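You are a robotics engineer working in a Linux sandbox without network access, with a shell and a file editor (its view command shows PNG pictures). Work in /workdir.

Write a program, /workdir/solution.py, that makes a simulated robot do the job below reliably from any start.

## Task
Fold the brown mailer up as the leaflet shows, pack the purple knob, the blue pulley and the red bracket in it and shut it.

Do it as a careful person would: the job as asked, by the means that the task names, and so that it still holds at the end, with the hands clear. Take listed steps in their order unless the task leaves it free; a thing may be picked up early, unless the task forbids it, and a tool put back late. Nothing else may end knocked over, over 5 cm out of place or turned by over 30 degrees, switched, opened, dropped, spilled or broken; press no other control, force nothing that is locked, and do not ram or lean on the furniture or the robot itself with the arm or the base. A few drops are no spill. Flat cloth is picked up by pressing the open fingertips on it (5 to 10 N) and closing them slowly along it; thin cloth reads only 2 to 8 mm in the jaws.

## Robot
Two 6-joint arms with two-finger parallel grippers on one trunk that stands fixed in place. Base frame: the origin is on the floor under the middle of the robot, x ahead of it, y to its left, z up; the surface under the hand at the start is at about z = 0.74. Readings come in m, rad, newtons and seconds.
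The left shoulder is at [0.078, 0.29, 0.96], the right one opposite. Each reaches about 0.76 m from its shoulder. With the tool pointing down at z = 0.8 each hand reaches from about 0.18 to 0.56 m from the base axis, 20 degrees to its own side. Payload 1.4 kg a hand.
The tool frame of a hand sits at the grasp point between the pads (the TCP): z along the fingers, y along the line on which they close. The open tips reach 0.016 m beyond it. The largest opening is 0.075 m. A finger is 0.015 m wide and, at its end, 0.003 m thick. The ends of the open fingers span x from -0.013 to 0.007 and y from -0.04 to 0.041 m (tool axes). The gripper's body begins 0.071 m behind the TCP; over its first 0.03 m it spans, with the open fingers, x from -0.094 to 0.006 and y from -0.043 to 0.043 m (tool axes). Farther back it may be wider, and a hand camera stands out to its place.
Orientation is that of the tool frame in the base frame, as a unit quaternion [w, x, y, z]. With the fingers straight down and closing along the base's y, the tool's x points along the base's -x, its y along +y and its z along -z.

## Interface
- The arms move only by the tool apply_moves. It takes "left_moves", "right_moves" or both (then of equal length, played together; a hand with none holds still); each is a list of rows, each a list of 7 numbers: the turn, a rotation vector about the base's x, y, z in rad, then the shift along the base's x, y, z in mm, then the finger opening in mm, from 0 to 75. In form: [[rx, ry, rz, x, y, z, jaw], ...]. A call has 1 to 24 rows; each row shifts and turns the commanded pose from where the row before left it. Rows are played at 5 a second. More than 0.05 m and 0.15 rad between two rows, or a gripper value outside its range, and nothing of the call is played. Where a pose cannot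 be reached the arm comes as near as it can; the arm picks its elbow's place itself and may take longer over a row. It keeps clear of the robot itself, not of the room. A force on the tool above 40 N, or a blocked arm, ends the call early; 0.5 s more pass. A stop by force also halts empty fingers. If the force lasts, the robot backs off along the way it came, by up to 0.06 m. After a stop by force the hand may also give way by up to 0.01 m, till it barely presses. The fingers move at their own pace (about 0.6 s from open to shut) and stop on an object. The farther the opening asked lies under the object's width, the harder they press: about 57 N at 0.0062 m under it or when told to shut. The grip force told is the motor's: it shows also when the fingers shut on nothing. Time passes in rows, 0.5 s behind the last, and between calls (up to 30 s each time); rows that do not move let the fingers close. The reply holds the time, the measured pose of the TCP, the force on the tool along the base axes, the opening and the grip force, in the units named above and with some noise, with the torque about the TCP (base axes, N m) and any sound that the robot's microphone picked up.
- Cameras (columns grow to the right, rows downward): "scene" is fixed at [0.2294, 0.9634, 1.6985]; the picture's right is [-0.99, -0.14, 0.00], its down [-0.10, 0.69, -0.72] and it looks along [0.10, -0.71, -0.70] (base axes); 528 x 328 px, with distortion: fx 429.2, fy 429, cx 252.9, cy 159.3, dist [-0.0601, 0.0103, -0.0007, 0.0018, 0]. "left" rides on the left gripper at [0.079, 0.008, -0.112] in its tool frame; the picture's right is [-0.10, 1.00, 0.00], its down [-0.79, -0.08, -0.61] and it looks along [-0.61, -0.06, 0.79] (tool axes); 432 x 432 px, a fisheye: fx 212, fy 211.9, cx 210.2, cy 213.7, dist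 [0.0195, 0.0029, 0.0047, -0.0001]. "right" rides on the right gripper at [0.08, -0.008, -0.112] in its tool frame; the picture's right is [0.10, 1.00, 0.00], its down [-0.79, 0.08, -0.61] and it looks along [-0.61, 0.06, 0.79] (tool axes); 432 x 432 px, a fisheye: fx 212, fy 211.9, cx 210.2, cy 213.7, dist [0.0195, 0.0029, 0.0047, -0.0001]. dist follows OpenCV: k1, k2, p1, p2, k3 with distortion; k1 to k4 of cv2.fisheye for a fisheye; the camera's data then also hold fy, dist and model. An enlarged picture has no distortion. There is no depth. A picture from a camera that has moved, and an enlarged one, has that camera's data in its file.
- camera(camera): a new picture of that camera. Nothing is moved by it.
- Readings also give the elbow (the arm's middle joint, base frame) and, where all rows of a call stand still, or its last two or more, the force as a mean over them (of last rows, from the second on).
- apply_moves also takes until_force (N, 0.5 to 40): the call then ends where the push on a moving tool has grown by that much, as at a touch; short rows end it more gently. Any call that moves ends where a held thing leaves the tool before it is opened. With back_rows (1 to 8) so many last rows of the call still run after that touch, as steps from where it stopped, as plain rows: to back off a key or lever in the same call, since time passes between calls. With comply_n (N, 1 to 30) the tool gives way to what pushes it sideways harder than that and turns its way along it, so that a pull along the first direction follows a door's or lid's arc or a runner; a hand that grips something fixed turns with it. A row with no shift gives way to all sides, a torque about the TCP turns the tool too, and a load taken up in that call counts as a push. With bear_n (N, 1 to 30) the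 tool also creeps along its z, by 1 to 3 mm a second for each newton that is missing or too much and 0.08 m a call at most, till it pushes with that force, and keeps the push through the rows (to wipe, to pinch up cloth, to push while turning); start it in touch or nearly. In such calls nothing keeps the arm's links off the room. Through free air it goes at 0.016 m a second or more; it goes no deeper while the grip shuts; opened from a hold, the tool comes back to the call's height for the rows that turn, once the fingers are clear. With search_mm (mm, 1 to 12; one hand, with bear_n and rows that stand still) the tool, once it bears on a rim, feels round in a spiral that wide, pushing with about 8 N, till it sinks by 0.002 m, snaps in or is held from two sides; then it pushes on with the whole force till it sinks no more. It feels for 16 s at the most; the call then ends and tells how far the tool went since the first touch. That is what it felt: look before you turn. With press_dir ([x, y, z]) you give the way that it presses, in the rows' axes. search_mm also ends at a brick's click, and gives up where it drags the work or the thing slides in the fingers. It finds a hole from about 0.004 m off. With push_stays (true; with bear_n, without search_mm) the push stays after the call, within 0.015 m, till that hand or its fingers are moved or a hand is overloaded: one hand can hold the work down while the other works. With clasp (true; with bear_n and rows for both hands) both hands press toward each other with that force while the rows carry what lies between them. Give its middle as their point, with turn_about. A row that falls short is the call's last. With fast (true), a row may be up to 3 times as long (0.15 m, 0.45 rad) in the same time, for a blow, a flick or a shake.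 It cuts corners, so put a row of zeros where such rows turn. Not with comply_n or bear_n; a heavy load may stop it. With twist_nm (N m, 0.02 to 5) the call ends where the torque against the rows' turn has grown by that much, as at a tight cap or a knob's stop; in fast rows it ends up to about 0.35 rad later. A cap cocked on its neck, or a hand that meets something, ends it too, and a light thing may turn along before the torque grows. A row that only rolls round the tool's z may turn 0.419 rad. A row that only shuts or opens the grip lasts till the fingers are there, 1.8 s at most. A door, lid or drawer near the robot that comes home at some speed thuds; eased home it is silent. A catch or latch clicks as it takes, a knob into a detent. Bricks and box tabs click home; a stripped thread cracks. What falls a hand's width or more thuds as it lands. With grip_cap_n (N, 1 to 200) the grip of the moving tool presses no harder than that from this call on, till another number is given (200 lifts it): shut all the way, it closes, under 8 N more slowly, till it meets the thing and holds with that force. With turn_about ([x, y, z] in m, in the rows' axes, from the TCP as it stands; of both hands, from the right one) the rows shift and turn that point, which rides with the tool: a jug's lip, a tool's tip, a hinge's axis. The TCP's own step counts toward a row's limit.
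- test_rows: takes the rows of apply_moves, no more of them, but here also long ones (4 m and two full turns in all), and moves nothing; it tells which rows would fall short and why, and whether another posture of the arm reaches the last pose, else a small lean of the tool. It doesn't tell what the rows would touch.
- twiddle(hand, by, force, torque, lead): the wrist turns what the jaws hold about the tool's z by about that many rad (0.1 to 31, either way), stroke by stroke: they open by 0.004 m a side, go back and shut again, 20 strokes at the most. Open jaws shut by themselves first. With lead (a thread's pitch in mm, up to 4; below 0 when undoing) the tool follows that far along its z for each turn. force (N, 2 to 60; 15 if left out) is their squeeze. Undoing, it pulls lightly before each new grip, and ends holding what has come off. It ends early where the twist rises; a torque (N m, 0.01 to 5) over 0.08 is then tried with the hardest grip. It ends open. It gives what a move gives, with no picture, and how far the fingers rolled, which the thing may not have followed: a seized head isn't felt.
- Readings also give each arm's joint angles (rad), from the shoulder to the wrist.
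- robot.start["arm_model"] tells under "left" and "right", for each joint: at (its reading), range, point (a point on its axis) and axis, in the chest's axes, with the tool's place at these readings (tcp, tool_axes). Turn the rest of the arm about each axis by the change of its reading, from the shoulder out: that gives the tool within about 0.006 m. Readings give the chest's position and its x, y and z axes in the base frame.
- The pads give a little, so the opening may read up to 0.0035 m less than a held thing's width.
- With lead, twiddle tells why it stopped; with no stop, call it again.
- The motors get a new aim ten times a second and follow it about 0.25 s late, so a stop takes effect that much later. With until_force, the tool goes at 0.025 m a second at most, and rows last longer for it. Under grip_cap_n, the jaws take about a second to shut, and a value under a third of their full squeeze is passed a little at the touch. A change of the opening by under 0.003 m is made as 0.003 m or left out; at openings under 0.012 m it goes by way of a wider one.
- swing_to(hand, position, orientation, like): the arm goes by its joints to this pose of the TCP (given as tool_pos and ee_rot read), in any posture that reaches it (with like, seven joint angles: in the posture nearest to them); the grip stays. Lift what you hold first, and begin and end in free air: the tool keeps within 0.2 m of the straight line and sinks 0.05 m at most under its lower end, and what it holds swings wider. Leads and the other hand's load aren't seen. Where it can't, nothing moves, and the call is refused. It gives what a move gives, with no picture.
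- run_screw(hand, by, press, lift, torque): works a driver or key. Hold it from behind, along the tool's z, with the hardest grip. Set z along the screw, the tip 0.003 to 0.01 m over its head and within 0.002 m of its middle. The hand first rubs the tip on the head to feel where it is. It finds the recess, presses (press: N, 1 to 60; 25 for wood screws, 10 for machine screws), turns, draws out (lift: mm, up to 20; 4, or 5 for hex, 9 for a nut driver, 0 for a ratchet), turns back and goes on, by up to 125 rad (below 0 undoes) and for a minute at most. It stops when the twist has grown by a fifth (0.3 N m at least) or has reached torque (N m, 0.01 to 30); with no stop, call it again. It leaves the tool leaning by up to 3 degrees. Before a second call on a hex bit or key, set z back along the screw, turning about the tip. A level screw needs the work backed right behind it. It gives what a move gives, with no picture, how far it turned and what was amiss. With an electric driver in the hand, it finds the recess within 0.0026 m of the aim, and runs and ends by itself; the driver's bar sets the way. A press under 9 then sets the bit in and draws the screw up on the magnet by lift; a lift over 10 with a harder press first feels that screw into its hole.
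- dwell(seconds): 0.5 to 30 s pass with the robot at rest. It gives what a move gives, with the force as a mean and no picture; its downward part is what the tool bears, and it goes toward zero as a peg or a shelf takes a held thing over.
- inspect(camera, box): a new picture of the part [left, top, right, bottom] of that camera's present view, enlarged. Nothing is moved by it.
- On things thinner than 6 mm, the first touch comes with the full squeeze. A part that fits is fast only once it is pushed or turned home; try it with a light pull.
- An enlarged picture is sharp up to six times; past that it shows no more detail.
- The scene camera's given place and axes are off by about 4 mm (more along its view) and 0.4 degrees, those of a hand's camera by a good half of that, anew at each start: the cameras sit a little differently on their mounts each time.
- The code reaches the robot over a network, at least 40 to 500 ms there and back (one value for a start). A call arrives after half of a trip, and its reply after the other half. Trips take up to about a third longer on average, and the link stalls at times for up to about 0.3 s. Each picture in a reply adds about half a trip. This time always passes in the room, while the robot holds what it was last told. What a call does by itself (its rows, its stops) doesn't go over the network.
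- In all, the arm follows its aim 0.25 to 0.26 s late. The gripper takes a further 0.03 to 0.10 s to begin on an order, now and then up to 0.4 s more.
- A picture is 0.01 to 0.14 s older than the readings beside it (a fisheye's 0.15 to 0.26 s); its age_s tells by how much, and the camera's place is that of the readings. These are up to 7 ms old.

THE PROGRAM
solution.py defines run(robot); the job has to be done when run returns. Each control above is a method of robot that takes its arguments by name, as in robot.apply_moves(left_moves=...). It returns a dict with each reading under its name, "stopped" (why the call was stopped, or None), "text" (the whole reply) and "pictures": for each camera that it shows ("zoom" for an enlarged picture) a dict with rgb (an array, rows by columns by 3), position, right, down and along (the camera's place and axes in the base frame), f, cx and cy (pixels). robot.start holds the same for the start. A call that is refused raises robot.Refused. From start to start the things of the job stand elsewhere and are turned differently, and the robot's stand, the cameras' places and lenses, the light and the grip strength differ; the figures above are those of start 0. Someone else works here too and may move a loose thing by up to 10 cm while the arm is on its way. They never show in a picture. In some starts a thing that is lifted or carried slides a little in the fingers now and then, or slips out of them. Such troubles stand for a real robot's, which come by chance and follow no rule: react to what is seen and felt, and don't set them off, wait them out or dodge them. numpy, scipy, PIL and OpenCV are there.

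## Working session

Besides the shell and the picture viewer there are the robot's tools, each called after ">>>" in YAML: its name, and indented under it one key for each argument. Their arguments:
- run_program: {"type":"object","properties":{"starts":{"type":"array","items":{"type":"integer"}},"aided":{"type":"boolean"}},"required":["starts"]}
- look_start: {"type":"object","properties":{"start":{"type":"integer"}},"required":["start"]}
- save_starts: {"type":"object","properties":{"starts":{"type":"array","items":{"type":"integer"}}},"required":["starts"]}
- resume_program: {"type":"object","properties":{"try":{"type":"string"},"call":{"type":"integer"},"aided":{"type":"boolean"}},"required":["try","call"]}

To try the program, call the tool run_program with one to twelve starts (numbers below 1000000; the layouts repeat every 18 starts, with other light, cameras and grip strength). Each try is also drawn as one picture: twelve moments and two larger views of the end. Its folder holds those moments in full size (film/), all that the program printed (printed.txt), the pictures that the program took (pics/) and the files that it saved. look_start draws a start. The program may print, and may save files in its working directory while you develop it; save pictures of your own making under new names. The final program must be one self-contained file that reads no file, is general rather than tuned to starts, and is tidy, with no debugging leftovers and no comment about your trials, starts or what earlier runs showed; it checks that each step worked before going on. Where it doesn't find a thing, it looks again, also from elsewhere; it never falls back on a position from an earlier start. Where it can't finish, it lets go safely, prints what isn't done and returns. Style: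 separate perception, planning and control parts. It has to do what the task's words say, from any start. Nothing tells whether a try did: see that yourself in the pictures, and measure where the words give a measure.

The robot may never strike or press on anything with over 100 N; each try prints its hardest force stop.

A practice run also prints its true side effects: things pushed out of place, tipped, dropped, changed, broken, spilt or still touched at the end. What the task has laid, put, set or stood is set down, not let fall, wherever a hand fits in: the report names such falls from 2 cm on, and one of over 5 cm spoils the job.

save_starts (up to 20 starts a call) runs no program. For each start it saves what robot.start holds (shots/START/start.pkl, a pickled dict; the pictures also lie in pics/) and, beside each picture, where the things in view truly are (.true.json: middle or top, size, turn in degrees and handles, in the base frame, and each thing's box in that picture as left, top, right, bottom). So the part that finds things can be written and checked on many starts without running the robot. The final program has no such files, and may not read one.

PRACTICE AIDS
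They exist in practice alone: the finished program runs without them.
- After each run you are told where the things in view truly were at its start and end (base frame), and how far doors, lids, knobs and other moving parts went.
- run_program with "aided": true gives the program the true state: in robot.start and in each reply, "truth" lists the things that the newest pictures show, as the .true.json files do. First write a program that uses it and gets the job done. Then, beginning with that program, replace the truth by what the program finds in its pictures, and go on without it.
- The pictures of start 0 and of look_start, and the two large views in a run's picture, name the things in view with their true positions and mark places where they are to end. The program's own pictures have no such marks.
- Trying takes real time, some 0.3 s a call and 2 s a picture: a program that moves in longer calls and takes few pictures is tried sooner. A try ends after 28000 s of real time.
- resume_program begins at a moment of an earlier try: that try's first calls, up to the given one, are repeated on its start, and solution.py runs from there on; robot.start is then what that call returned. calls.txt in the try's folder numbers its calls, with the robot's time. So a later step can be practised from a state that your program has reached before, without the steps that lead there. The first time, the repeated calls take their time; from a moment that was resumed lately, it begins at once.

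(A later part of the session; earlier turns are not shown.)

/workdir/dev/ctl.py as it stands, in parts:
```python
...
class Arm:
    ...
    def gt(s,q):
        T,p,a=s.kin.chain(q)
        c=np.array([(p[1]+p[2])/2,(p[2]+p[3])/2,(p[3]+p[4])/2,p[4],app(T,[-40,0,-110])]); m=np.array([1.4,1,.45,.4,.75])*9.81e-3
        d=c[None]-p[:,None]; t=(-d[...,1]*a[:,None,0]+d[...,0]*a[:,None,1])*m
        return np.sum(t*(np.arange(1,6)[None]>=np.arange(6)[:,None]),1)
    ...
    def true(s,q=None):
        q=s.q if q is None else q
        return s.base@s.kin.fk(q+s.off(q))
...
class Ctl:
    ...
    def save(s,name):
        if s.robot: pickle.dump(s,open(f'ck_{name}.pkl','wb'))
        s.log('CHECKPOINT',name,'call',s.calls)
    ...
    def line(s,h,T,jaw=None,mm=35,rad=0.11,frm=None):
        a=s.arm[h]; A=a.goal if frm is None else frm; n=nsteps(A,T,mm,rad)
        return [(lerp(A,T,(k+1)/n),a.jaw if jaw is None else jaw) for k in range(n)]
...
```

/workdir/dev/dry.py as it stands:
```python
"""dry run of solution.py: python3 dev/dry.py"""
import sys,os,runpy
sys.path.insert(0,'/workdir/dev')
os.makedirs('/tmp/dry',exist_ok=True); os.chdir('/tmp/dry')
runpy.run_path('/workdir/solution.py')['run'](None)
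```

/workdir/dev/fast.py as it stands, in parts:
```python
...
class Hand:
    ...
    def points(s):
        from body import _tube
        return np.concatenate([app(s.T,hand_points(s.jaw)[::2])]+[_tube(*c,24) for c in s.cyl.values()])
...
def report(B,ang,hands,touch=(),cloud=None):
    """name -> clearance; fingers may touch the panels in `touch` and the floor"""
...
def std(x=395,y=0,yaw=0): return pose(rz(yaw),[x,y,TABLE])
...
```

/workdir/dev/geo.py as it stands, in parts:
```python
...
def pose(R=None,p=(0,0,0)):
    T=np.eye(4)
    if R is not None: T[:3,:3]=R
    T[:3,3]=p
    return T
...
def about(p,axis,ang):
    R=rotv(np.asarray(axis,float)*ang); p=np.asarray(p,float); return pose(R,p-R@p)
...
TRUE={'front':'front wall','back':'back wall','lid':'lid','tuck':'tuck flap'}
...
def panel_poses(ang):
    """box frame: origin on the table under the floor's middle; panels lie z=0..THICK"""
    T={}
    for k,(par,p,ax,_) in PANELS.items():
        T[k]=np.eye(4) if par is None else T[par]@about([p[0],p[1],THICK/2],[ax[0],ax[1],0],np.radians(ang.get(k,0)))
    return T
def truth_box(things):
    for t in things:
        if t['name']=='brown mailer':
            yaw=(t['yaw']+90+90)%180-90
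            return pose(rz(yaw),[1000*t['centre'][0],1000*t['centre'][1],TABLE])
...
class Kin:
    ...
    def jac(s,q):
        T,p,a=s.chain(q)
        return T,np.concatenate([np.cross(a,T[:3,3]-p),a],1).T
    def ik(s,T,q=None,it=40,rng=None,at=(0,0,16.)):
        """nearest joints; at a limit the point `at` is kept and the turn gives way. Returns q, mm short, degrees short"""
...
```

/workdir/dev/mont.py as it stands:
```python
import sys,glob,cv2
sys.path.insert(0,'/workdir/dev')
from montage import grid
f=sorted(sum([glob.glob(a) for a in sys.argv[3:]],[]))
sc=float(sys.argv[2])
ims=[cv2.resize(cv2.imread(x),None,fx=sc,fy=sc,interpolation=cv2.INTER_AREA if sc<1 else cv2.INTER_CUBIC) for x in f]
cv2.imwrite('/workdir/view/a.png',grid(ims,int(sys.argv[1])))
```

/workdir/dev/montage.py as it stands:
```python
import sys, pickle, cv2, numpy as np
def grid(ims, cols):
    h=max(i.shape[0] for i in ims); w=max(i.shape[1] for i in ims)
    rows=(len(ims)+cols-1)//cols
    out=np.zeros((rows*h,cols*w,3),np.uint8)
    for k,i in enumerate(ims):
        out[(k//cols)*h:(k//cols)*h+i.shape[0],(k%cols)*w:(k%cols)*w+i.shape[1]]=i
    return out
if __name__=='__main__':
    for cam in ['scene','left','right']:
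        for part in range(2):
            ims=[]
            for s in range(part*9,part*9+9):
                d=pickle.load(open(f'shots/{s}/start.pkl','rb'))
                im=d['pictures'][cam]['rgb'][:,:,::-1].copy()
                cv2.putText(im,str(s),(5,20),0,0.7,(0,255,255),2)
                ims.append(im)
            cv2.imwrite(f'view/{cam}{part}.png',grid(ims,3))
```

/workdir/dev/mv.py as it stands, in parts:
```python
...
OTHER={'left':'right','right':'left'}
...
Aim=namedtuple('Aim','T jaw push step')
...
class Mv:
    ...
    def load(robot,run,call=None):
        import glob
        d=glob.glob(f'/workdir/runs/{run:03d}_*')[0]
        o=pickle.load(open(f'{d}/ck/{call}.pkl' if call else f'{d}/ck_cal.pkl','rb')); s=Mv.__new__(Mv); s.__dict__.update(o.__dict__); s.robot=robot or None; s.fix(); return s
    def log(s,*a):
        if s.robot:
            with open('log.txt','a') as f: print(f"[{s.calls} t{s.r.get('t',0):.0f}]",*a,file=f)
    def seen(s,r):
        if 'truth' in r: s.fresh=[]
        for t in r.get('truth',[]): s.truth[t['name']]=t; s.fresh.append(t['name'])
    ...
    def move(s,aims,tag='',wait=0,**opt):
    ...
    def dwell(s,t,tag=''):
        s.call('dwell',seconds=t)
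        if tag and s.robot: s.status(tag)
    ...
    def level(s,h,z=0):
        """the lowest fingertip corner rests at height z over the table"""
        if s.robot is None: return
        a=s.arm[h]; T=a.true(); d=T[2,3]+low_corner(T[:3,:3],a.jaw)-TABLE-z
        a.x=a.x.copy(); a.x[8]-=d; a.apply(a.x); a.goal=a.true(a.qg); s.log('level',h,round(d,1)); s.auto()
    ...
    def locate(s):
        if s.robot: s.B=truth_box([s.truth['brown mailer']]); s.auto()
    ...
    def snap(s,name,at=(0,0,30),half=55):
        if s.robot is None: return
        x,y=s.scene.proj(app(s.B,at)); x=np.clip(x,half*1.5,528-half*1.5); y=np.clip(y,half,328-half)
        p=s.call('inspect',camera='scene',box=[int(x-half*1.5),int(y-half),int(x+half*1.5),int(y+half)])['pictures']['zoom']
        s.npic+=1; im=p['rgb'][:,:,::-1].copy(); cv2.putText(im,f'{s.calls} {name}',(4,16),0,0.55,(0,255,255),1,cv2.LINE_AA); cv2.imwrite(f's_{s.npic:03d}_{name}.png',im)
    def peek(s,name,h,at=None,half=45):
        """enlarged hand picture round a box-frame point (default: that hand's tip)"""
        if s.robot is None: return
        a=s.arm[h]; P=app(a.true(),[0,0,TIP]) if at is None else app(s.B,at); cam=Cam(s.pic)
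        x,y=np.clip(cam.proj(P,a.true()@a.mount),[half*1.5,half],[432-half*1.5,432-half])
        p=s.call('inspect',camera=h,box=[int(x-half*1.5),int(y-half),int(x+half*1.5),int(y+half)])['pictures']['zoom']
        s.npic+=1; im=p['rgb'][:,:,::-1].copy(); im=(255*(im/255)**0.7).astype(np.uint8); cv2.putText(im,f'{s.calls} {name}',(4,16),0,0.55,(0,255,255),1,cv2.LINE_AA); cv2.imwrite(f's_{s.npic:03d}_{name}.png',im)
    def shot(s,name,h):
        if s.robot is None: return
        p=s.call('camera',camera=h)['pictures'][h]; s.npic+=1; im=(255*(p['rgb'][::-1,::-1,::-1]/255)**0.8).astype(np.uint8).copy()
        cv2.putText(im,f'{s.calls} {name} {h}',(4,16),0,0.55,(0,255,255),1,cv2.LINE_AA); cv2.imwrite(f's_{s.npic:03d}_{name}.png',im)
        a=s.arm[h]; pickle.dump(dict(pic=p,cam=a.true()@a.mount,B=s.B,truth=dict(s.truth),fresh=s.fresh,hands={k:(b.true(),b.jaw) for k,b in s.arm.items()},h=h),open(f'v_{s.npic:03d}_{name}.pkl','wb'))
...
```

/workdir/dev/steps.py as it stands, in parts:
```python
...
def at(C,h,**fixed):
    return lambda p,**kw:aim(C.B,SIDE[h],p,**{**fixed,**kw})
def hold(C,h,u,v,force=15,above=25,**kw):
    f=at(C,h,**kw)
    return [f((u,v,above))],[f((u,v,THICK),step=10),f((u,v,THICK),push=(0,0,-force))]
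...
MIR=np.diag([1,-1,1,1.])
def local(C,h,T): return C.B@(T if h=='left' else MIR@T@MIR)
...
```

```bash
cd /workdir; R=$(ls -d runs/*|tail -1); cat $R/log.txt; python3 dev/mont.py 3 0.7 "$R/s_*.png"
```

```text
[55 t95] ready l:e(-1,2,-2) F(1,-0,-0) r:e(-4,-6,-5) F(-6,-7,29) back=74 box(0,0,0) 
[55 t95] --- 12 15 0 9 5 4 4
[57 t98] level left 3.1
[59 t100] edge l:e(7,8,1) F(-7,1,6) r(2,-1,1) w35.7  box(3,2,-1) 
[62 t102] up l:e(20,-2,10) F(-0,1,-2) r(-0,-3,1)  box(4,2,-1) 
[64 t103] --- 12 15 12 9 5 4 4
[66 t106] level left -0.0
[68 t107] edge l:e(7,8,2) F(-8,3,3) r(1,-1,1)  box(3,1,0) 
[71 t110] up l:e(20,-2,10) F(-1,-1,-1) r(-1,-3,1)  box(3,1,0) 
[73 t111] --- 12 15 -12 9 5 4 4
[75 t114] level left -0.0
[77 t115] edge l:e(9,11,1) F(-6,3,2) r(1,-1,2)  box(6,2,-2) 
[80 t118] up l:e(17,4,7) F(-2,1,-1) r(0,-3,1)  box(6,2,-2) 
[82 t119] --- 12 15 0 6 4 2 4
[84 t121] level left 0.1
[86 t123] edge l:e(5,6,3) F(-5,2,2)  box(1,1,-1) 
[89 t125] up l:e(17,-2,9) F(-1,0,-2) r(-1,-3,1)  box(1,1,-1) 
[91 t126] --- 12 15 0 12 4 6 4
[93 t128] level left -0.1
[95 t130] edge l:e(13,14,2) F(-7,3,5) r(2,-1,2) w35.7  box(9,1,-3) 
[98 t133] up l:e(20,-3,10) F(0,1,-1) r(-1,-3,1)  box(9,1,-3) 
[100 t134] --- 20 15 0 9 6 4 30
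[102 t137] level left 0.6
[104 t138] edge l:e(6,8,1) F(-5,1,1)  box(3,1,-2) 
[107 t140] up l:e(21,-3,13) F(-1,-1,-1) r(-1,-4,2)  box(3,1,-2) 
```

View /workdir/view/a.png

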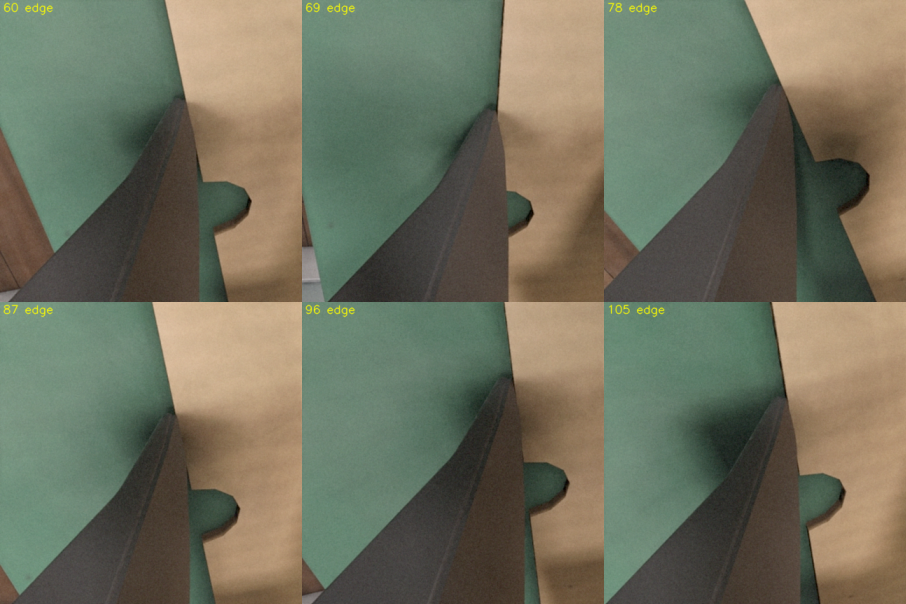

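```bash
cd /workdir/dev; cat > /tmp/id.py <<'EOF'
import sys,glob; sys.path.insert(0,'/workdir/dev')
from mv import *
import ctl
D=[];seen=set()
for f in sorted(glob.glob('/workdir/runs/0[23]*_start13/ck/*.pkl')):
    try: C=pickle.load(open(f,'rb'))
    except Exception as e: continue
    r=C.r
    for h,a in C.arm.items():
        key=(h,tuple(r[h+'_tool_pos']),tuple(r[h+'_wrist_force']))
        if key in seen or r.get('stopped'): continue
        seen.add(key)
        qc,e=a.kin.ik(a.cmd,a.q); T,J=a.kin.jac(a.q); J=J*np.array([1e-3]*3+[1]*3)[:,None]
        W=np.r_[r[h+'_wrist_force'],r[h+'_moment']]; tau=-J.T@W
        D.append(np.r_[h=='left',np.degrees(qc-a.q),tau,np.linalg.norm(getattr(a,'push',np.zeros(3))),int(f.split('/')[3][:3]),C.calls,a.gt(a.q),a.dir])
D=np.array(D); np.save('/tmp/id.npy',D); print(D.shape)
for side in (1,0):
    d=D[D[:,0]==side]
    for j in range(6):
        x=np.radians(d[:,1+j]); y=d[:,7+j]; A=np.c_[x,np.ones(len(x)),d[:,16+j]]; w=np.ones(len(x))
        for _ in range(8):
            c=np.linalg.lstsq(A*w[:,None],y*w,rcond=None)[0]; e=y-A@c; w=1/np.sqrt(1+(e/(1.5*np.median(abs(e))))**2)
        print(side,j,'K %.1f off %.2f g %.3f'%tuple(c),'res %.3f'%np.median(abs(e)),'range',np.round([y.min(),y.max()],1))
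import matplotlib; matplotlib.use('Agg')
EOF
python3 /tmp/id.py 2>&1 | tail -16
```

```text
1 1 K 50.0 off 0.07 g 0.013 res 0.535 range [-2.6  5.1]
1 2 K 70.5 off 0.46 g -0.084 res 0.441 range [-2.7  4.1]
1 3 K 13.0 off 0.19 g -0.247 res 0.429 range [-2.4  2.6]
1 4 K 11.2 off 0.02 g -0.986 res 0.106 range [-1.4  1.1]
1 5 K 10.1 off 0.01 g 1.517 res 0.048 range [-0.5  0.5]
0 0 K 47.4 off 0.11 g 0.000 res 0.176 range [-0.5  1.8]
0 1 K 75.4 off 0.17 g -0.014 res 0.219 range [-0.9 12.5]
0 2 K 72.5 off -4.02 g 1.006 res 0.257 range [-1.   5.6]
0 3 K 6.9 off 0.01 g -0.110 res 0.115 range [-0.8  2. ]
0 4 K 11.4 off 0.13 g -0.368 res 0.081 range [-0.3  1.8]
0 5 K 8.8 off 0.08 g 9.856 res 0.036 range [-0.2  0.4]
Traceback (most recent call last):
  File "/tmp/id.py", line 24, in <module>
    import matplotlib; matplotlib.use('Agg')
    ^^^^^^^^^^^^^^^^^
ModuleNotFoundError: No module named 'matplotlib'
```

```bash
cd /workdir/dev; cat > plot.py <<'EOF'
import numpy as np,cv2
def scatter(sets,title,size=300):
    im=np.full((size,size,3),255,np.uint8); X=np.concatenate([s[0] for s in sets]); Y=np.concatenate([s[1] for s in sets])
    x0,x1,y0,y1=X.min(),X.max(),Y.min(),Y.max(); f=lambda x,y:(int(20+(x-x0)/(x1-x0+1e-9)*(size-30)),int(size-20-(y-y0)/(y1-y0+1e-9)*(size-40)))
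    cv2.line(im,f(0,y0),f(0,y1),(200,200,200)); cv2.line(im,f(x0,0),f(x1,0),(200,200,200))
    for (xs,ys),c in zip(sets,[(0,0,220),(220,0,0),(0,150,0),(0,0,0),(200,0,200)]):
        for x,y in zip(xs,ys): cv2.circle(im,f(x,y),1,c,-1)
    cv2.putText(im,f'{title} x {x0:.1f}..{x1:.1f} y {y0:.1f}..{y1:.1f}',(3,12),0,0.42,(0,0,0),1,cv2.LINE_AA); return im
def sheet(ims,cols,path='/workdir/view/a.png'):
    ims=ims+[ims[0]*0+255]*(-len(ims)%cols); cv2.imwrite(path,np.vstack([np.hstack(ims[i:i+cols]) for i in range(0,len(ims),cols)]))
EOF
python3 -c "
from plot import *
D=np.load('/tmp/id.npy'); print(D.shape)
sheet([scatter([(D[D[:,0]==s,1+j],D[D[:,0]==s,7+j]) for s in (1,0)],f'j{j+1}') for j in range(6)],3)"
```

```text
(404, 28)
```

View /workdir/view/a.png

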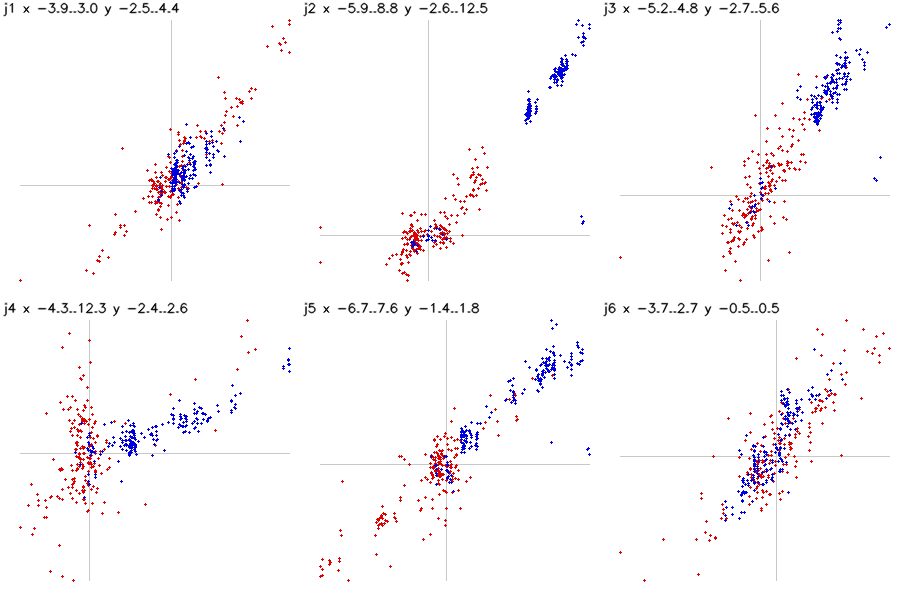

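```bash
cd /workdir
sed -i 's/^STIFF=.*/STIFF=np.array([80,80,80,10,10,10.])/' dev/mv.py
sed -i 's/for t,s,dy,S,N,D,step in .*/for t,s,dy,S,N,D,step in [(12,15,0,7,7,4,4),(12,15,0,7,5,4,4),(12,15,-12,7,5,4,4),(12,15,0,5,4,3,4),(12,15,0,10,8,5,4),(20,15,0,8,6,4,30)]:/; /C.peek/d' solution.py; python3 dev/dry.py | grep edge | head -2
```

```text
edge n4 
edge n4 
```

>>> resume_program:
  try: "027_start13"
  call: 53
  aided: true

```text
start 13: the program ran to its end; ended at 139 s after 50 calls; force stops 0; side effects: mailer is still touched; picture: runs/036_start13/film.png
truly, at the start (base frame, m): brown mailer middle [0.369, -0.002, 0.741], turned -97.0 degrees; purple knob middle [0.638, 0.151, 0.75], turned -125.0 degrees; brown mailer inside top [0.373, -0.003, 0.743], turned -97.0 degrees; blue pulley middle [0.572, -0.274, 0.75], turned 41.0 degrees; red bracket middle [0.464, -0.272, 0.75], turned 70.0 degrees; brown mailer left front ear middle [0.296, 0.13, 0.741], turned to -0.0 degrees (shut 90.0, open 0.0); brown mailer front wall middle [0.28, 0.009, 0.741], turned to 0.0 degrees (shut 90.0, open 0.0); bearing plate middle [0.37, -0.47, 0.744], turned -90.0 degrees; brown mailer left outer wall middle [0.385, 0.124, 0.741], turned to 0.0 degrees (shut 90.0, open 0.0); brown mailer left wall top middle [0.389, 0.157, 0.741], turned to 0.0 degrees (shut 90.0, open 0.0); brown mailer left inner wall middle [0.393, 0.188, 0.741], turned to 0.0 degrees (shut 90.0, open 0.0); spacer tube middle [0.456, -0.502, 0.763], turned -90.0 degrees; spacer tube middle [0.456, -0.45, 0.763], turned -90.0 degrees; brown mailer left back ear middle [0.473, 0.108, 0.741], turned to 0.0 degrees (shut 90.0, open 0.0); brown mailer right front ear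 middle [0.266, -0.113, 0.741], turned to -0.0 degrees (shut 90.0, open 0.0); brown mailer back wall middle [0.459, -0.013, 0.741], turned to -0.0 degrees (shut 90.0, open 0.0)
truly, at the end (base frame, m): brown mailer middle [0.413, -0.02, 0.741], turned -95.0 degrees; purple knob middle [0.638, 0.151, 0.75], turned -125.0 degrees; brown mailer inside top [0.417, -0.02, 0.743], turned -95.0 degrees; blue pulley middle [0.572, -0.274, 0.75], turned 41.0 degrees; red bracket middle [0.464, -0.272, 0.75], turned 70.0 degrees; brown mailer front wall middle [0.323, -0.012, 0.742], turned to 0.7 degrees (shut 90.0, open 0.0); brown mailer back wall middle [0.483, -0.026, 0.769], turned to 73.2 degrees (shut 90.0, open 0.0); brown mailer right outer wall middle [0.402, -0.147, 0.742], turned to 0.1 degrees (shut 90.0, open 0.0); brown mailer left front ear middle [0.335, 0.109, 0.742], turned to 1.0 degrees (shut 90.0, open 0.0); brown mailer right back ear middle [0.472, -0.148, 0.768], turned to -1.3 degrees (shut 90.0, open 0.0); brown mailer lid middle [0.494, -0.027, 0.857], turned to 13.5 degrees (shut 90.0, open 0.0); brown mailer right wall top middle [0.399, -0.179, 0.742], turned to 0.0 degrees (shut 90.0, open 0.0); brown mailer right front ear middle [0.313, -0.134, 0.742], turned to 0.5 degrees (shut 90.0, open 0.0); brown mailer right lid wing middle [0.485, -0.135, 0.858], turned to -1.0 degrees (shut 90.0, open 0.0); brown mailer left outer wall middle [0.424, 0.107, 0.742], turned to 0.0 degrees (shut 90.0, open 0.0); brown mailer right inner wall middle [0.396, -0.211, 0.742], turned to 0.0 degrees (shut 90.0, open 0.0)
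truly, parts that move: brown mailer left front ear turns from 90 (shut) to 0 (open) degrees: -0 at the start, -0 to 1.1 on the way, 1 at the end; brown mailer front wall turns from 90 (shut) to 0 (open) degrees: 0 at the start, 0 to 0.8 on the way, 0.7 at the end; brown mailer left outer wall turns from 90 (shut) to 0 (open) degrees: 0 at the start, 0 to 0 on the way, 0 at the end; brown mailer left wall top turns from 90 (shut) to 0 (open) degrees: 0 at the start, 0 to 0 on the way, -0 at the end; brown mailer left inner wall turns from 90 (shut) to 0 (open) degrees: 0 at the start, 0 to 0 on the way, 0 at the end; brown mailer left back ear turns from 90 (shut) to 0 (open) degrees: 0 at the start, -1.4 to 0 on the way, -1.4 at the end; brown mailer right front ear turns from 90 (shut) to 0 (open) degrees: -0 at the start, -0 to 0.5 on the way, 0.5 at the end; brown mailer back wall turns from 90 (shut) to 0 (open) degrees: -0 at the start, -0 to 74.1 on the way, 73.2 at the end
```

```bash
cd /workdir; R=$(ls -d runs/*|tail -1); cat $R/log.txt
```

```text
[55 t95] ready l:e(-0,1,-1) F(1,-1,-0) r:e(-4,-6,-2) F(-4,-5,25) back=74 box(0,0,0) 
[55 t95] --- 12 15 0 7 7 4 4
[57 t98] level left 3.3
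[59 t100] edge l:e(5,6,1) F(-6,1,4) w35.7  box(1,-0,0) 
[61 t102] up l:e(32,-4,11) F(1,-1,-2) r(-1,-6,2)  box(4,1,-1) 
[63 t103] --- 12 15 0 7 5 4 4
[65 t105] level left -0.2
[67 t107] edge l:e(8,5,1) F(-5,3,3) r(1,-2,1)  box(4,-0,-2) 
[69 t109] up l:e(24,-5,12) F(-1,-1,-1) r(-1,-5,2)  box(4,-0,-2) 
[71 t110] --- 12 15 -12 7 5 4 4
[73 t112] level left -0.1
[75 t114] edge l:e(3,6,1) F(-8,3,4)  box(1,-0,0) 
[77 t116] up l:e(18,1,5) F(-1,-1,-2) r(0,-3,1)  box(1,-0,-1) 
[79 t117] --- 12 15 0 5 4 3 4
[81 t120] level left 0.1
[83 t122] edge l:e(3,5,1) F(-6,3,5)  box(1,0,0) 
[85 t124] up l:e(19,-3,10) F(0,-1,-2) r(-0,-4,1)  box(1,0,0) 
[87 t125] --- 12 15 0 10 8 5 4
[89 t127] level left 0.2
[91 t129] edge l:e(13,9,2) F(-7,2,3) r(2,-2,2) w35.7  box(8,1,-4) 
[93 t131] up l:e(43,-8,20) F(-1,-1,-3) r(-2,-8,2)  box(8,1,-4) 
[95 t132] --- 20 15 0 8 6 4 30
[97 t134] level left 0.0
[99 t136] edge l:e(6,6,2) F(-6,3,3)  box(3,0,-1) 
[101 t138] up l:e(23,-5,13) F(0,-1,-2) r(-1,-5,2)  box(3,0,-1) 
```

```bash
cd /workdir; cat > solution.py <<'EOF'
import sys; sys.path.insert(0,'/workdir/dev')
from steps import *
def run(robot):
    C=Mv.load(robot,27,53); C.B=truth_box([C.truth['brown mailer']]); C.ang=dict(back=76,lid=10,tuck=-20)
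    h,o='left','right'; C.touch=('front','floor','fearL','fearR'); v=28
    H=lambda z,**k:at(C,o,yaw=-92,lean=(-11,41))((25,18,z),**k)
    far=at(C,o,yaw=-70,lean=(-10,35))((-10,100,110)); f0=at(C,h,yaw=-60,lean=(-8,10),jaw=24)
    C.move({h:[f0((-20,190,140)),f0((-125,110,100))],o:[far,far,far,H(75),H(25),H(THICK,step=10),H(THICK,push=(0,0,-24))]},'ready')
    def st(tag):
        if not robot: return
        a=C.arm[h]; p=app(inv(C.B)@a.true(),[-1.5,-17,TIP]); b=inv(C.B)@truth_box([C.truth['brown mailer']])
        C.log(tag,np.round(p,1),np.round(C.B[:3,:3].T@C.r[h+'_wrist_force']),'front',C.truth['brown mailer front wall']['now'],np.round(b[:2,3]),'dq',np.round(np.degrees(a.kin.ik(a.cmd,a.q)[0]-a.q),1))
    for t,s,N in [(12,15,6),(3,15,6)]:
        C.locate(); C.log('---',t,s,N)
        f=lambda u,z,push=(0,0,0),step=30:at(C,h,yaw=-90,finger=-1,jaw=34 if t>5 else 70,lean=(-t,s if t>5 else 22))((u,v,z),push=push,step=step)
        if t<5: t=5.5
        C.move({h:[f(-126,30),f(-126,10),f(-126,0,step=8),f(-126,0,(0,0,-5))]}); C.level(h); st('down')
        C.move({h:[f(-121,0,(N/2,0,-4)),f(-119,0,(N,0,-4))]},wait=1); st('edge')
        C.move({h:[f(-119,0,(N,0,-2))]}); st('D2')
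        for z in (0,2,4,6,8,11):
            C.move({h:[f(-119,z,(N,0,0))]}); st(f'z{z}')
            if t>6 and z in(0,2,4,6): C.peek(f'z{z}',h,at=(-120,v,0),half=24)
        C.move({h:[f(-132,11)]})
EOF
sed -i 's/for t,s,N in \[(12,15,6),(3,15,6)\]/for t,s,N in [(12,15,6),(6,18,6)]/; s/jaw=34 if t>5 else 70,lean=(-t,s if t>5 else 22)/jaw=34 if t>8 else 56,lean=(-t,s)/; /if t<5/d; s/\[-1.5,-17,TIP\]/[-1.5,-a.jaw\/2,TIP]/' solution.py; python3 dev/dry.py | sort | uniq -c
```

```text
      4 - n1 
      1 - n1 hh:23 [-46, -37, 125] zl -61 zr -96
      2 - n1 hh:24 [-46, -37, 125] zl -61 zr -96
      1 - n1 hh:25 [-46, -37, 125] zl -61 zr -96
      1 - n1 hh:5 [-34, -28, 136] zl -71 zr -96
      2 - n1 hh:5 [-42, -11, 115] zl -71 zr -71
      1 - n1 hh:5 [-47, -28, 133] zl -71 zr -96
      1 - n1 hh:6 [-42, -11, 115] zl -71 zr -71
      1 - n1 hh:6 [-42, -39, 107] zl -47 zr -83
      1 - n1 hh:7 [-33, -20, 110] zl -61 zr -71
      1 - n1 hh:7 [-42, -39, 107] zl -47 zr -83
      1 - n3 
      1 - n3 hh:3 [-42, -11, 115] zl -71 zr -71
      1 - n6 hh:2 [-42, -11, 115] zl -71 zr -71
      1 - n9 
      1 ready n24 
```

>>> resume_program:
  try: "027_start13"
  call: 53
  aided: true

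```text
start 13: the program ran to its end; ended at 124 s after 46 calls; force stops 0; side effects: mailer is still touched; picture: runs/037_start13/film.png
truly, at the start (base frame, m): brown mailer middle [0.369, -0.002, 0.741], turned -97.0 degrees; purple knob middle [0.638, 0.151, 0.75], turned -125.0 degrees; brown mailer inside top [0.373, -0.003, 0.743], turned -97.0 degrees; blue pulley middle [0.572, -0.274, 0.75], turned 41.0 degrees; red bracket middle [0.464, -0.272, 0.75], turned 70.0 degrees; brown mailer left front ear middle [0.296, 0.13, 0.741], turned to -0.0 degrees (shut 90.0, open 0.0); brown mailer front wall middle [0.28, 0.009, 0.741], turned to 0.0 degrees (shut 90.0, open 0.0); bearing plate middle [0.37, -0.47, 0.744], turned -90.0 degrees; brown mailer left outer wall middle [0.385, 0.124, 0.741], turned to 0.0 degrees (shut 90.0, open 0.0); brown mailer left wall top middle [0.389, 0.157, 0.741], turned to 0.0 degrees (shut 90.0, open 0.0); brown mailer left inner wall middle [0.393, 0.188, 0.741], turned to 0.0 degrees (shut 90.0, open 0.0); spacer tube middle [0.456, -0.502, 0.763], turned -90.0 degrees; spacer tube middle [0.456, -0.45, 0.763], turned -90.0 degrees; brown mailer left back ear middle [0.473, 0.108, 0.741], turned to 0.0 degrees (shut 90.0, open 0.0); brown mailer right front ear middle [0.266, -0.113, 0.741], turned to -0.0 degrees (shut 90.0, open 0.0); brown mailer back wall middle [0.459, -0.013, 0.741], turned to -0.0 degrees (shut 90.0, open 0.0)
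truly, at the end (base frame, m): brown mailer middle [0.394, -0.021, 0.741], turned -87.0 degrees; purple knob middle [0.638, 0.151, 0.75], turned -125.0 degrees; brown mailer inside top [0.398, -0.021, 0.743], turned -87.0 degrees; blue pulley middle [0.572, -0.274, 0.75], turned 41.0 degrees; red bracket middle [0.464, -0.272, 0.75], turned 70.0 degrees; brown mailer front wall middle [0.304, -0.027, 0.742], turned to 0.5 degrees (shut 90.0, open 0.0); brown mailer back wall middle [0.464, -0.017, 0.77], turned to 74.0 degrees (shut 90.0, open 0.0); brown mailer left front ear middle [0.298, 0.095, 0.742], turned to 1.1 degrees (shut 90.0, open 0.0); brown mailer right outer wall middle [0.402, -0.149, 0.742], turned to 0.5 degrees (shut 90.0, open 0.0); brown mailer right back ear middle [0.472, -0.139, 0.768], turned to -1.4 degrees (shut 90.0, open 0.0); brown mailer lid middle [0.475, -0.016, 0.857], turned to 13.2 degrees (shut 90.0, open 0.0); brown mailer right wall top middle [0.404, -0.181, 0.742], turned to 0.0 degrees (shut 90.0, open 0.0); brown mailer right lid wing middle [0.482, -0.125, 0.858], turned to -1.0 degrees (shut 90.0, open 0.0); brown mailer right front ear middle [0.313, -0.149, 0.742], turned to 0.5 degrees (shut 90.0, open 0.0); brown mailer left outer wall middle [0.387, 0.106, 0.742], turned to 0.0 degrees (shut 90.0, open 0.0); brown mailer right inner wall middle [0.406, -0.213, 0.742], turned to 0.0 degrees (shut 90.0, open 0.0)
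truly, parts that move: brown mailer left front ear turns from 90 (shut) to 0 (open) degrees: -0 at the start, -0 to 1.1 on the way, 1.1 at the end; brown mailer front wall turns from 90 (shut) to 0 (open) degrees: 0 at the start, 0 to 6.9 on the way, 0.5 at the end; brown mailer left outer wall turns from 90 (shut) to 0 (open) degrees: 0 at the start, 0 to 0 on the way, 0 at the end; brown mailer left wall top turns from 90 (shut) to 0 (open) degrees: 0 at the start, 0 to 0 on the way, -0 at the end; brown mailer left inner wall turns from 90 (shut) to 0 (open) degrees: 0 at the start, 0 to 0 on the way, 0 at the end; brown mailer left back ear turns from 90 (shut) to 0 (open) degrees: 0 at the start, -1.4 to 0 on the way, -1.4 at the end; brown mailer right front ear turns from 90 (shut) to 0 (open) degrees: -0 at the start, -0 to 0.5 on the way, 0.5 at the end; brown mailer back wall turns from 90 (shut) to 0 (open) degrees: -0 at the start, -0 to 74.1 on the way, 74 at the end
```

```bash
cd /workdir; R=$(ls -d runs/*|tail -1); cat $R/log.txt; python3 dev/mont.py 4 0.6 "$R/s_*.png"
```

```text
[55 t95] ready l:e(-0,1,-1) F(1,-1,-0) r:e(-7,-9,-7) F(-3,-4,27) r(-2,1,-0) back=74 box(0,0,0) 
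[55 t95] --- 12 15 6
[57 t98] level left 3.3
[57 t98] down [-128.7   30.3    1.9] [-1.  1.  9.] front 0.3 [0. 0.] dq [-0.   2.7  1.3  0.3 -0.6 -0.3]
[59 t99] edge [-114.7   33.4    2.5] [-7.  2.  6.] front 0.0 [ 1. -0.] dq [-1.5  1.3 -0.5 -2.9  2.9 -1.3]
[61 t101] D2 [-114.    33.2    3.1] [-6.  2.  2.] front 0.1 [ 1. -0.] dq [-1.4  0.7 -0.7 -3.7  3.3 -1.5]
[63 t102] z0 [-113.8   33.1    3.3] [-6.  6.  2.] front 0.0 [ 1. -0.] dq [-1.3  0.1 -0.9 -4.6  3.7 -1.5]
[66 t104] z2 [-113.4   32.9    4.2] [-3. -2. -2.] front 0.1 [ 1. -0.] dq [-1.2 -1.4 -0.7 -4.   3.8 -1.4]
[69 t105] z4 [-113.4   32.9    5.3] [-4. -1. -3.] front 1.4 [ 1. -0.] dq [-1.3 -1.5 -0.8 -3.7  3.6 -1.4]
[72 t107] z6 [-113.4   33.1    7.8] [-4. -2. -3.] front 3.5 [ 1. -0.] dq [-1.2 -1.3 -0.9 -3.6  3.6 -1.4]
[75 t108] z8 [-113.1   33.     8.6] [-2. -2. -3.] front 4.5 [ 1. -0.] dq [-1.2 -1.5 -0.9 -3.4  3.6 -1.3]
[77 t110] z11 [-95.9  22.4  19.5] [ 0. -0. -1.] front 0.6 [1. 1.] dq [-0.9 -1.4 -0.4 -1.3  0.9 -1. ]
[79 t111] --- 6 18 6
[81 t113] level left -0.2
[81 t113] down [-131.2   30.     1.9] [ 0.  0. 10.] front 0.6 [ 1. -0.] dq [-0.7  2.3  1.   1.1 -0.5 -0.3]
[83 t114] edge [-114.6   32.6    2.6] [-7.  3.  4.] front 0.5 [ 1. -0.] dq [-1.7  1.3 -0.6 -3.5  2.9 -1.7]
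[85 t116] D2 [-113.9   32.4    3. ] [-4. -1.  2.] front 0.5 [ 1. -0.] dq [-1.5  0.7 -0.7 -4.5  3.2 -1.7]
[87 t117] z0 [-113.5   32.5    3.2] [-7.  2.  0.] front 0.5 [ 1. -0.] dq [-1.4  0.1 -1.  -5.2  3.2 -1.7]
[89 t118] z2 [-113.2   32.     3.9] [-4. -1. -3.] front 0.5 [ 1. -0.] dq [-1.4 -1.3 -1.  -4.5  3.4 -1.6]
[91 t119] z4 [-113.3   32.     5.3] [-4. -1. -3.] front 1.5 [ 1. -0.] dq [-1.4 -1.4 -0.9 -4.4  3.3 -1.6]
[93 t120] z6 [-113.2   32.2    6.5] [-3. -1. -2.] front 3.0 [ 1. -0.] dq [-1.3 -1.6 -0.9 -4.2  3.3 -1.6]
[95 t122] z8 [-112.8   32.1    8.2] [-3. -1. -2.] front 4.6 [ 1. -0.] dq [-1.2 -1.5 -1.  -4.   3.5 -1.5]
[97 t123] z11 [-112.6   32.1   10.3] [-5.  1. -4.] front 6.9 [ 1. -0.] dq [-1.2 -1.8 -1.4 -4.1  3.4 -1.5]
```

View /workdir/view/a.png

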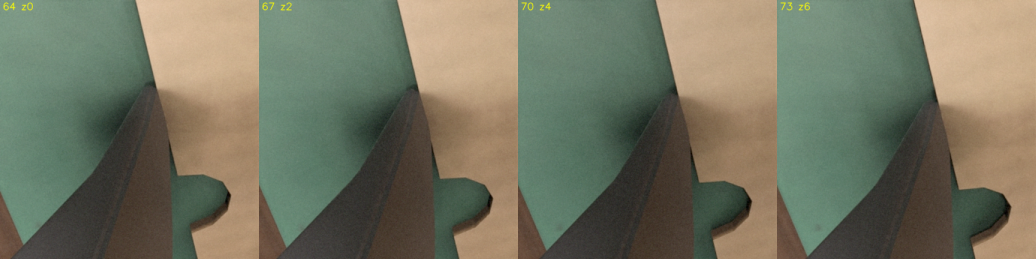

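```bash
cd /workdir
cat >> dev/steps.py <<'EOF'
class Wing:
    """poses of a hand that pinches the lid's wing"""
    def __init__(s,C,h,u=182): s.C,s.h,s.u,s.dv=C,h,u,0
    def T(s,th,phi,fore,pitch=0,lift=0):
        R=rx(-90)@ry(fore)@DOWN; G=pose(R,np.array([s.u,120,THICK/2])-R@[-3,0,TIP-11])
        return pose(None,[0,s.dv,lift])@about([-61.5,0,THICK/2],[0,-1,0],np.radians(pitch))@panel_poses(dict(back=th,wingL=phi))['wingL']@G
    def __call__(s,th,phi,fore,pitch=0,lift=0,B=None,push=(0,0,0),step=14,jaw=0):
        B=s.C.B if B is None else B; T=s.T(th,phi,fore,pitch,lift)
        return Aim(B@(T if s.h=='left' else MIR@T@MIR),jaw,B[:3,:3]@(np.array(push,float)*[1,SIDE[s.h],1]),step)
    def refit(s,th,phi,fore):
        g=lambda T:app(T,[-3,0,TIP-11]); p=g(inv(s.C.B)@s.C.arm[s.h].true())*[1,SIDE[s.h],1]; n=g(s.T(th,phi,fore)); rad=lambda p:np.hypot(p[0]-61.5,p[2]-1.4)
        s.u+=np.clip(rad(p)-rad(n),-6,6); s.dv+=p[1]-n[1]; s.C.log('refit',round(s.u,1),round(s.dv,1),np.round(p-n))
def back3(C,h='left',goal=pose(None,[400,0,TABLE])):
    o=OTHER[h]; C.touch=('wingL','lid','back','tuck','bearL'); g=Wing(C,h)
    off,_=hold(C,o,165,10,force=18,yaw=0,lean=(-18,22),jaw=0); fl=lambda:hold(C,o,-25,0,20,yaw=-20,lean=(-15,25),jaw=0); up,down=fl()
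    def fork(v,z,J=30,step=8):
        R=g.T(0,35,-14)[:3,:3]; return Aim(local(C,h,pose(R,np.array([g.u+3,v,z])-R@[-1.5,J/2,TIP])),J,np.zeros(3),step)
    C.move({h:[fork(150,30,step=30),fork(142,6)],o:off+up+down},'ready')
    C.move({h:[fork(120,7),g(0,35,-14,step=5,jaw=8),g(0,35,-14)]},'pinch',wait=3)
    C.move({h:[g(20,35,-14),g(45,30,-5),g(60,25,10),g(75,18,18),g(98,10,22)]},'98',wait=3)
    C.move({h:[g(75,15,18),g(55,18,15)]},'55'); C.ang['back']=55
    C.move({o:up},'off')
    C.move({h:[g(55,18,15,B=goal,lift=3),g(55,18,15,B=goal)]},'moved'); C.B=goal
    C.locate(); g.refit(55,18,15)
    up,down=hold(C,o,-88,0,18,above=30,yaw=-30,lean=(-15,25),jaw=0)
    C.move({o:up+down},'hold')
    C.move({h:[g(50,18,15,10),g(45,15,18,25),g(42,12,22,40),g(42,10,24,52)]},'pitch',wait=6); C.snap('pitch',at=(0,0,100),half=80)
    C.move({o:[up[0],hold(C,o,-110,60,above=70,yaw=-30,lean=(-15,25))[0][0]]},'off')
    C.move({h:[g(45,12,22,40),g(48,15,18,25),g(50,18,15,10),g(52,18,15)]},'down')
    C.locate(); g.refit(52,18,15); up,down=fl(); C.ang['front']=22
    C.move({o:[hold(C,o,-25,0,above=60,yaw=-20,lean=(-15,25))[0][0]]+up+down},'hold')
    C.move({h:[g(75,12,25),g(94,4,40,push=(0,0,-3))]},'94'); C.ang['back']=94
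    C.move({h:[g(96,4,41,push=(0,0,-6))],o:up+[at(C,o,yaw=-20,lean=(-10,30))((-60,190,110))]},'off')
    for th in (108,120,135,150): C.move({h:[g(th,0,48,push=(0,0,-6))]},str(th)); C.ang['back']=th
    C.shot('over',o); C.dwell(6,'held')
    C.move({h:[g(125,0,48,push=(0,0,-4)),g(105,0,48,push=(0,0,-2)),g(87,0,48)]},'87'); C.ang['back']=87
    T=g(87,0,48,jaw=30); C.move({h:[T,T,T._replace(T=T.T@pose(None,[0,0,-70]))]},'free'); C.shot('free',h)
EOF
cat > solution.py <<'EOF'
import sys; sys.path.insert(0,'/workdir/dev')
from steps import *
def run(robot):
    C=Mv.load(robot,22,30); back3(C)
EOF
Q=1 python3 dev/dry.py
```

```text
ready n17  [5, 68, 65, 22, 36, 14] [38, 36, 116, 5, 81, 31]
pinch n9  [8, 67, 69, 16, 37, 19]
98 n21  [8, 22, 129, -8, 24, -65]
55 n8  [7, 49, 83, 30, 23, -41]
off n4  [38, 33, 116, 10, 81, 30]
moved n3  [5, 47, 89, 17, 24, -30]
hold n9 r.plat:20 [42, 33, 121, 4, 79, 17]
pitch n21  [8, 0, 128, 9, 30, -53]
off n6 r.plat:20 [36, 13, 131, 15, 77, 12]
down n14  [5, 50, 83, 22, 24, -30]
hold n13  [35, 41, 107, 11, 76, 21]
94 n8  [12, 23, 112, 19, 43, -68]
off n12 r.wingR:4 [13, 21, 115, 16, 45, -68] [5, 14, 120, 39, 59, -9]
108 n3  [18, 12, 128, 4, 55, -71]
120 n2  [21, 6, 146, -19, 61, -70]
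135 n3  [27, 13, 164, -57, 69, -71]
   IK lean left (8, array([ 33.,  31., 170., -85.,  78., -76.]))
150 n3  [33, 31, 170, -85, 78, -76]
87 n11  [14, 33, 92, 42, 48, -74]
free n8  [7, 30, 84, 59, 48, -83]
```

```bash
cd /workdir/dev; cat > /tmp/o2.py <<'EOF'
import sys; sys.path.insert(0,'/workdir/dev')
from fast import *
from steps import *
g=Wing(None,'left')
for th in (120,135,150):
  for fore in (20,30,40,48):
    out=[]
    for B in (std(400,-50),std(400,0),std(400,70),std(420,0)):
        H=Hand('left',B@g.T(th,0,fore),0); o=report(B,dict(back=th,front=22),[H],touch=['wingL','lid']); k=min(o,key=o.get); out.append(f'{k}:{o[k]:.0f} z{H.points()[:,2][app(inv(B),H.points())[:,1]>230].min()-740:.0f}')
    print(th,fore,' | '.join(out))
EOF
python3 /tmp/o2.py
```

```text
120 20 l.joint:29 z46 | l.joint:22 z46 | l.joint:7 z46 | l.joint:22 z46
120 30 l.joint:33 z69 | l.joint:32 z69 | l.joint:21 z69 | l.joint:34 z69
120 40 l.f+/tuck:23 z92 | l.f+/tuck:23 z92 | l.f+/tuck:23 z92 | l.f+/tuck:23 z92
120 48 l.f+/tuck:11 z111 | l.f+/tuck:11 z111 | l.f+/tuck:11 z111 | l.f+/tuck:11 z111
135 20 l.joint:14 z31 | l.joint:20 z31 | l.joint:5 z31 | l.joint:23 z31
135 30 l.joint:19 z49 | l.joint:16 z49 | l.joint:18 z49 | l.joint:21 z49
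135 40 l.joint:19 z68 | l.joint:14 z68 | l.joint:14 z68 | l.joint:19 z68
135 48 l.f+/tuck:11 z84 | l.f+/tuck:11 z84 | l.f+/tuck:11 z84 | l.f+/tuck:11 z84
150 20 l.joint:-19 z14 | l.joint:-15 z14 | l.joint:5 z14 | l.joint:-8 z14
150 30 l.joint:-17 z27 | l.joint:-18 z27 | l.joint:3 z27 | l.joint:-10 z27
150 40 l.joint:-12 z40 | l.joint:-17 z40 | l.joint:-11 z40 | l.joint:-10 z40
150 48 l.joint:-5 z51 | l.joint:-14 z51 | l.joint:-17 z51 | l.joint:-7 z51
```

```bash
cd /workdir; python3 - <<'EOF'
s=open('dev/steps.py').read()
s=s.replace("def T(s,th,phi,fore,pitch=0,lift=0):","def T(s,th,phi,fore,pitch=0,lift=0,lid=0):").replace("panel_poses(dict(back=th,wingL=phi))['wingL']@G\n    def __call__(s,th,phi,fore,pitch=0,lift=0,","panel_poses(dict(back=th,wingL=phi,lid=lid))['wingL']@G\n    def __call__(s,th,phi,fore,pitch=0,lift=0,lid=0,").replace("T=s.T(th,phi,fore,pitch,lift)","T=s.T(th,phi,fore,pitch,lift,lid)")
s=s.replace("for th in (108,120,135,150): C.move({h:[g(th,0,48,push=(0,0,-6))]},str(th)); C.ang['back']=th","for th,l in ((108,-2),(122,-5),(137,-8),(150,-10)): C.move({h:[g(th,0,44,lid=l,push=(0,0,-6))]},str(th)); C.ang['back']=th")
s=s.replace("C.move({h:[g(125,0,48,push=(0,0,-4)),g(105,0,48,push=(0,0,-2)),g(87,0,48)]},'87'); C.ang['back']=87\n    T=g(87,0,48,jaw=30)","C.move({h:[g(125,0,44,lid=-5,push=(0,0,-4)),g(105,0,44,lid=-4,push=(0,0,-2)),g(90,0,44,lid=-3)]},'87'); C.ang['back']=87\n    T=g(90,0,44,lid=-3,jaw=30)")
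s=s.replace("C.move({h:[g(75,12,25),g(94,4,40,push=(0,0,-3))]},'94'); C.ang['back']=94\n    C.move({h:[g(96,4,41,push=(0,0,-6))],o:up+[at(C,o,yaw=-20,lean=(-10,30))((-60,190,110))]},'off')","C.move({h:[g(75,12,25),g(94,4,38,push=(0,0,-3))]},'94'); C.ang['back']=94\n    C.move({h:[g(96,4,39,push=(0,0,-6))],o:up+[at(C,o,yaw=-20,lean=(-15,25))((-85,0,75)),at(C,o,yaw=-20,lean=(-10,30))((-90,190,110))]},'off')")
open('dev/steps.py','w').write(s)
EOF
Q=1 python3 dev/dry.py | tail -8
```

```text
94 n8  [11, 23, 113, 17, 41, -68]
off n14  [12, 21, 116, 15, 42, -68] [5, 8, 127, 38, 59, -8]
108 n2  [16, 14, 127, 5, 50, -72]
122 n2  [19, 8, 144, -16, 54, -71]
137 n3  [22, 10, 159, -45, 60, -71]
150 n2  [27, 28, 169, -83, 66, -73]
87 n11  [12, 32, 94, 40, 44, -74]
free n9  [5, 30, 87, 58, 44, -85]
```

>>> resume_program:
  try: "022_start13"
  call: 30
  aided: true

```text
start 13: the program ran to its end; ended at 103 s after 36 calls; force stops 0; side effects: none; picture: runs/038_start13/film.png
truly, at the start (base frame, m): brown mailer middle [0.369, -0.002, 0.741], turned -97.0 degrees; purple knob middle [0.638, 0.151, 0.75], turned -125.0 degrees; brown mailer inside top [0.373, -0.003, 0.743], turned -97.0 degrees; blue pulley middle [0.572, -0.274, 0.75], turned 41.0 degrees; red bracket middle [0.464, -0.272, 0.75], turned 70.0 degrees; brown mailer left front ear middle [0.296, 0.13, 0.741], turned to -0.0 degrees (shut 90.0, open 0.0); brown mailer front wall middle [0.28, 0.009, 0.741], turned to 0.0 degrees (shut 90.0, open 0.0); bearing plate middle [0.37, -0.47, 0.744], turned -90.0 degrees; brown mailer left outer wall middle [0.385, 0.124, 0.741], turned to 0.0 degrees (shut 90.0, open 0.0); brown mailer left wall top middle [0.389, 0.157, 0.741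], turned to 0.0 degrees (shut 90.0, open 0.0); brown mailer left inner wall middle [0.393, 0.188, 0.741], turned to 0.0 degrees (shut 90.0, open 0.0); spacer tube middle [0.456, -0.502, 0.763], turned -90.0 degrees; spacer tube middle [0.456, -0.45, 0.763], turned -90.0 degrees; brown mailer left back ear middle [0.473, 0.108, 0.741], turned to 0.0 degrees (shut 90.0, open 0.0); brown mailer right front ear middle [0.266, -0.113, 0.741], turned to -0.0 degrees (shut 90.0, open 0.0); brown mailer back wall middle [0.459, -0.013, 0.741], turned to -0.0 degrees (shut 90.0, open 0.0)
truly, at the end (base frame, m): brown mailer middle [0.428, -0.036, 0.741], turned -73.0 degrees; purple knob middle [0.638, 0.151, 0.75], turned -125.0 degrees; brown mailer inside top [0.432, -0.035, 0.743], turned -73.0 degrees; blue pulley middle [0.572, -0.274, 0.75], turned 41.0 degrees; red bracket middle [0.464, -0.272, 0.75], turned 70.0 degrees; brown mailer left lid wing middle [0.474, 0.092, 0.859], turned to 5.3 degrees (shut 90.0, open 0.0); brown mailer right front ear middle [0.381, -0.178, 0.753], turned to 0.2 degrees (shut 90.0, open 0.0); brown mailer left back ear middle [0.456, 0.101, 0.769], turned to -1.0 degrees (shut 90.0, open 0.0); brown mailer right inner wall middle [0.485, -0.219, 0.742], turned to 0.0 degrees (shut 90.0, open 0.0); brown mailer right wall top middle [0.476, -0.188, 0.742], turned to 0.0 degrees (shut 90.0, open 0.0); crank middle [0.456, -0.36, 0.766], turned 90.0 degrees; brown mailer right outer wall middle [0.466, -0.158, 0.742], turned to 0.6 degrees (shut 90.0, open 0.0); brown mailer left inner wall middle [0.371, 0.147, 0.742], turned to 0.4 degrees (shut 90.0, open 0.0); brown mailer left wall top middle [0.38, 0.117, 0.742], turned to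 0.6 degrees (shut 90.0, open 0.0); brown mailer left outer wall middle [0.39, 0.086, 0.742], turned to 0.1 degrees (shut 90.0, open 0.0); brown mailer tuck flap middle [0.524, -0.006, 0.941], turned to -1.4 degrees (shut 90.0, open 0.0)
truly, parts that move: brown mailer left front ear turns from 90 (shut) to 0 (open) degrees: -0 at the start, -0 to 1.4 on the way, 1.1 at the end; brown mailer front wall turns from 90 (shut) to 0 (open) degrees: 0 at the start, 0 to 50 on the way, 23.9 at the end; brown mailer left outer wall turns from 90 (shut) to 0 (open) degrees: 0 at the start, 0 to 1.1 on the way, 0.1 at the end; brown mailer left wall top turns from 90 (shut) to 0 (open) degrees: 0 at the start, 0 to 0.7 on the way, 0.6 at the end; brown mailer left inner wall turns from 90 (shut) to 0 (open) degrees: 0 at the start, 0 to 0.5 on the way, 0.4 at the end; brown mailer left back ear turns from 90 (shut) to 0 (open) degrees: 0 at the start, -5.3 to 0 on the way, -1 at the end; brown mailer right front ear turns from 90 (shut) to 0 (open) degrees: -0 at the start, -0 to 0.2 on the way, 0.2 at the end; brown mailer back wall turns from 90 (shut) to 0 (open) degrees: -0 at the start, -0 to 136.6 on the way, 88 at the end
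```

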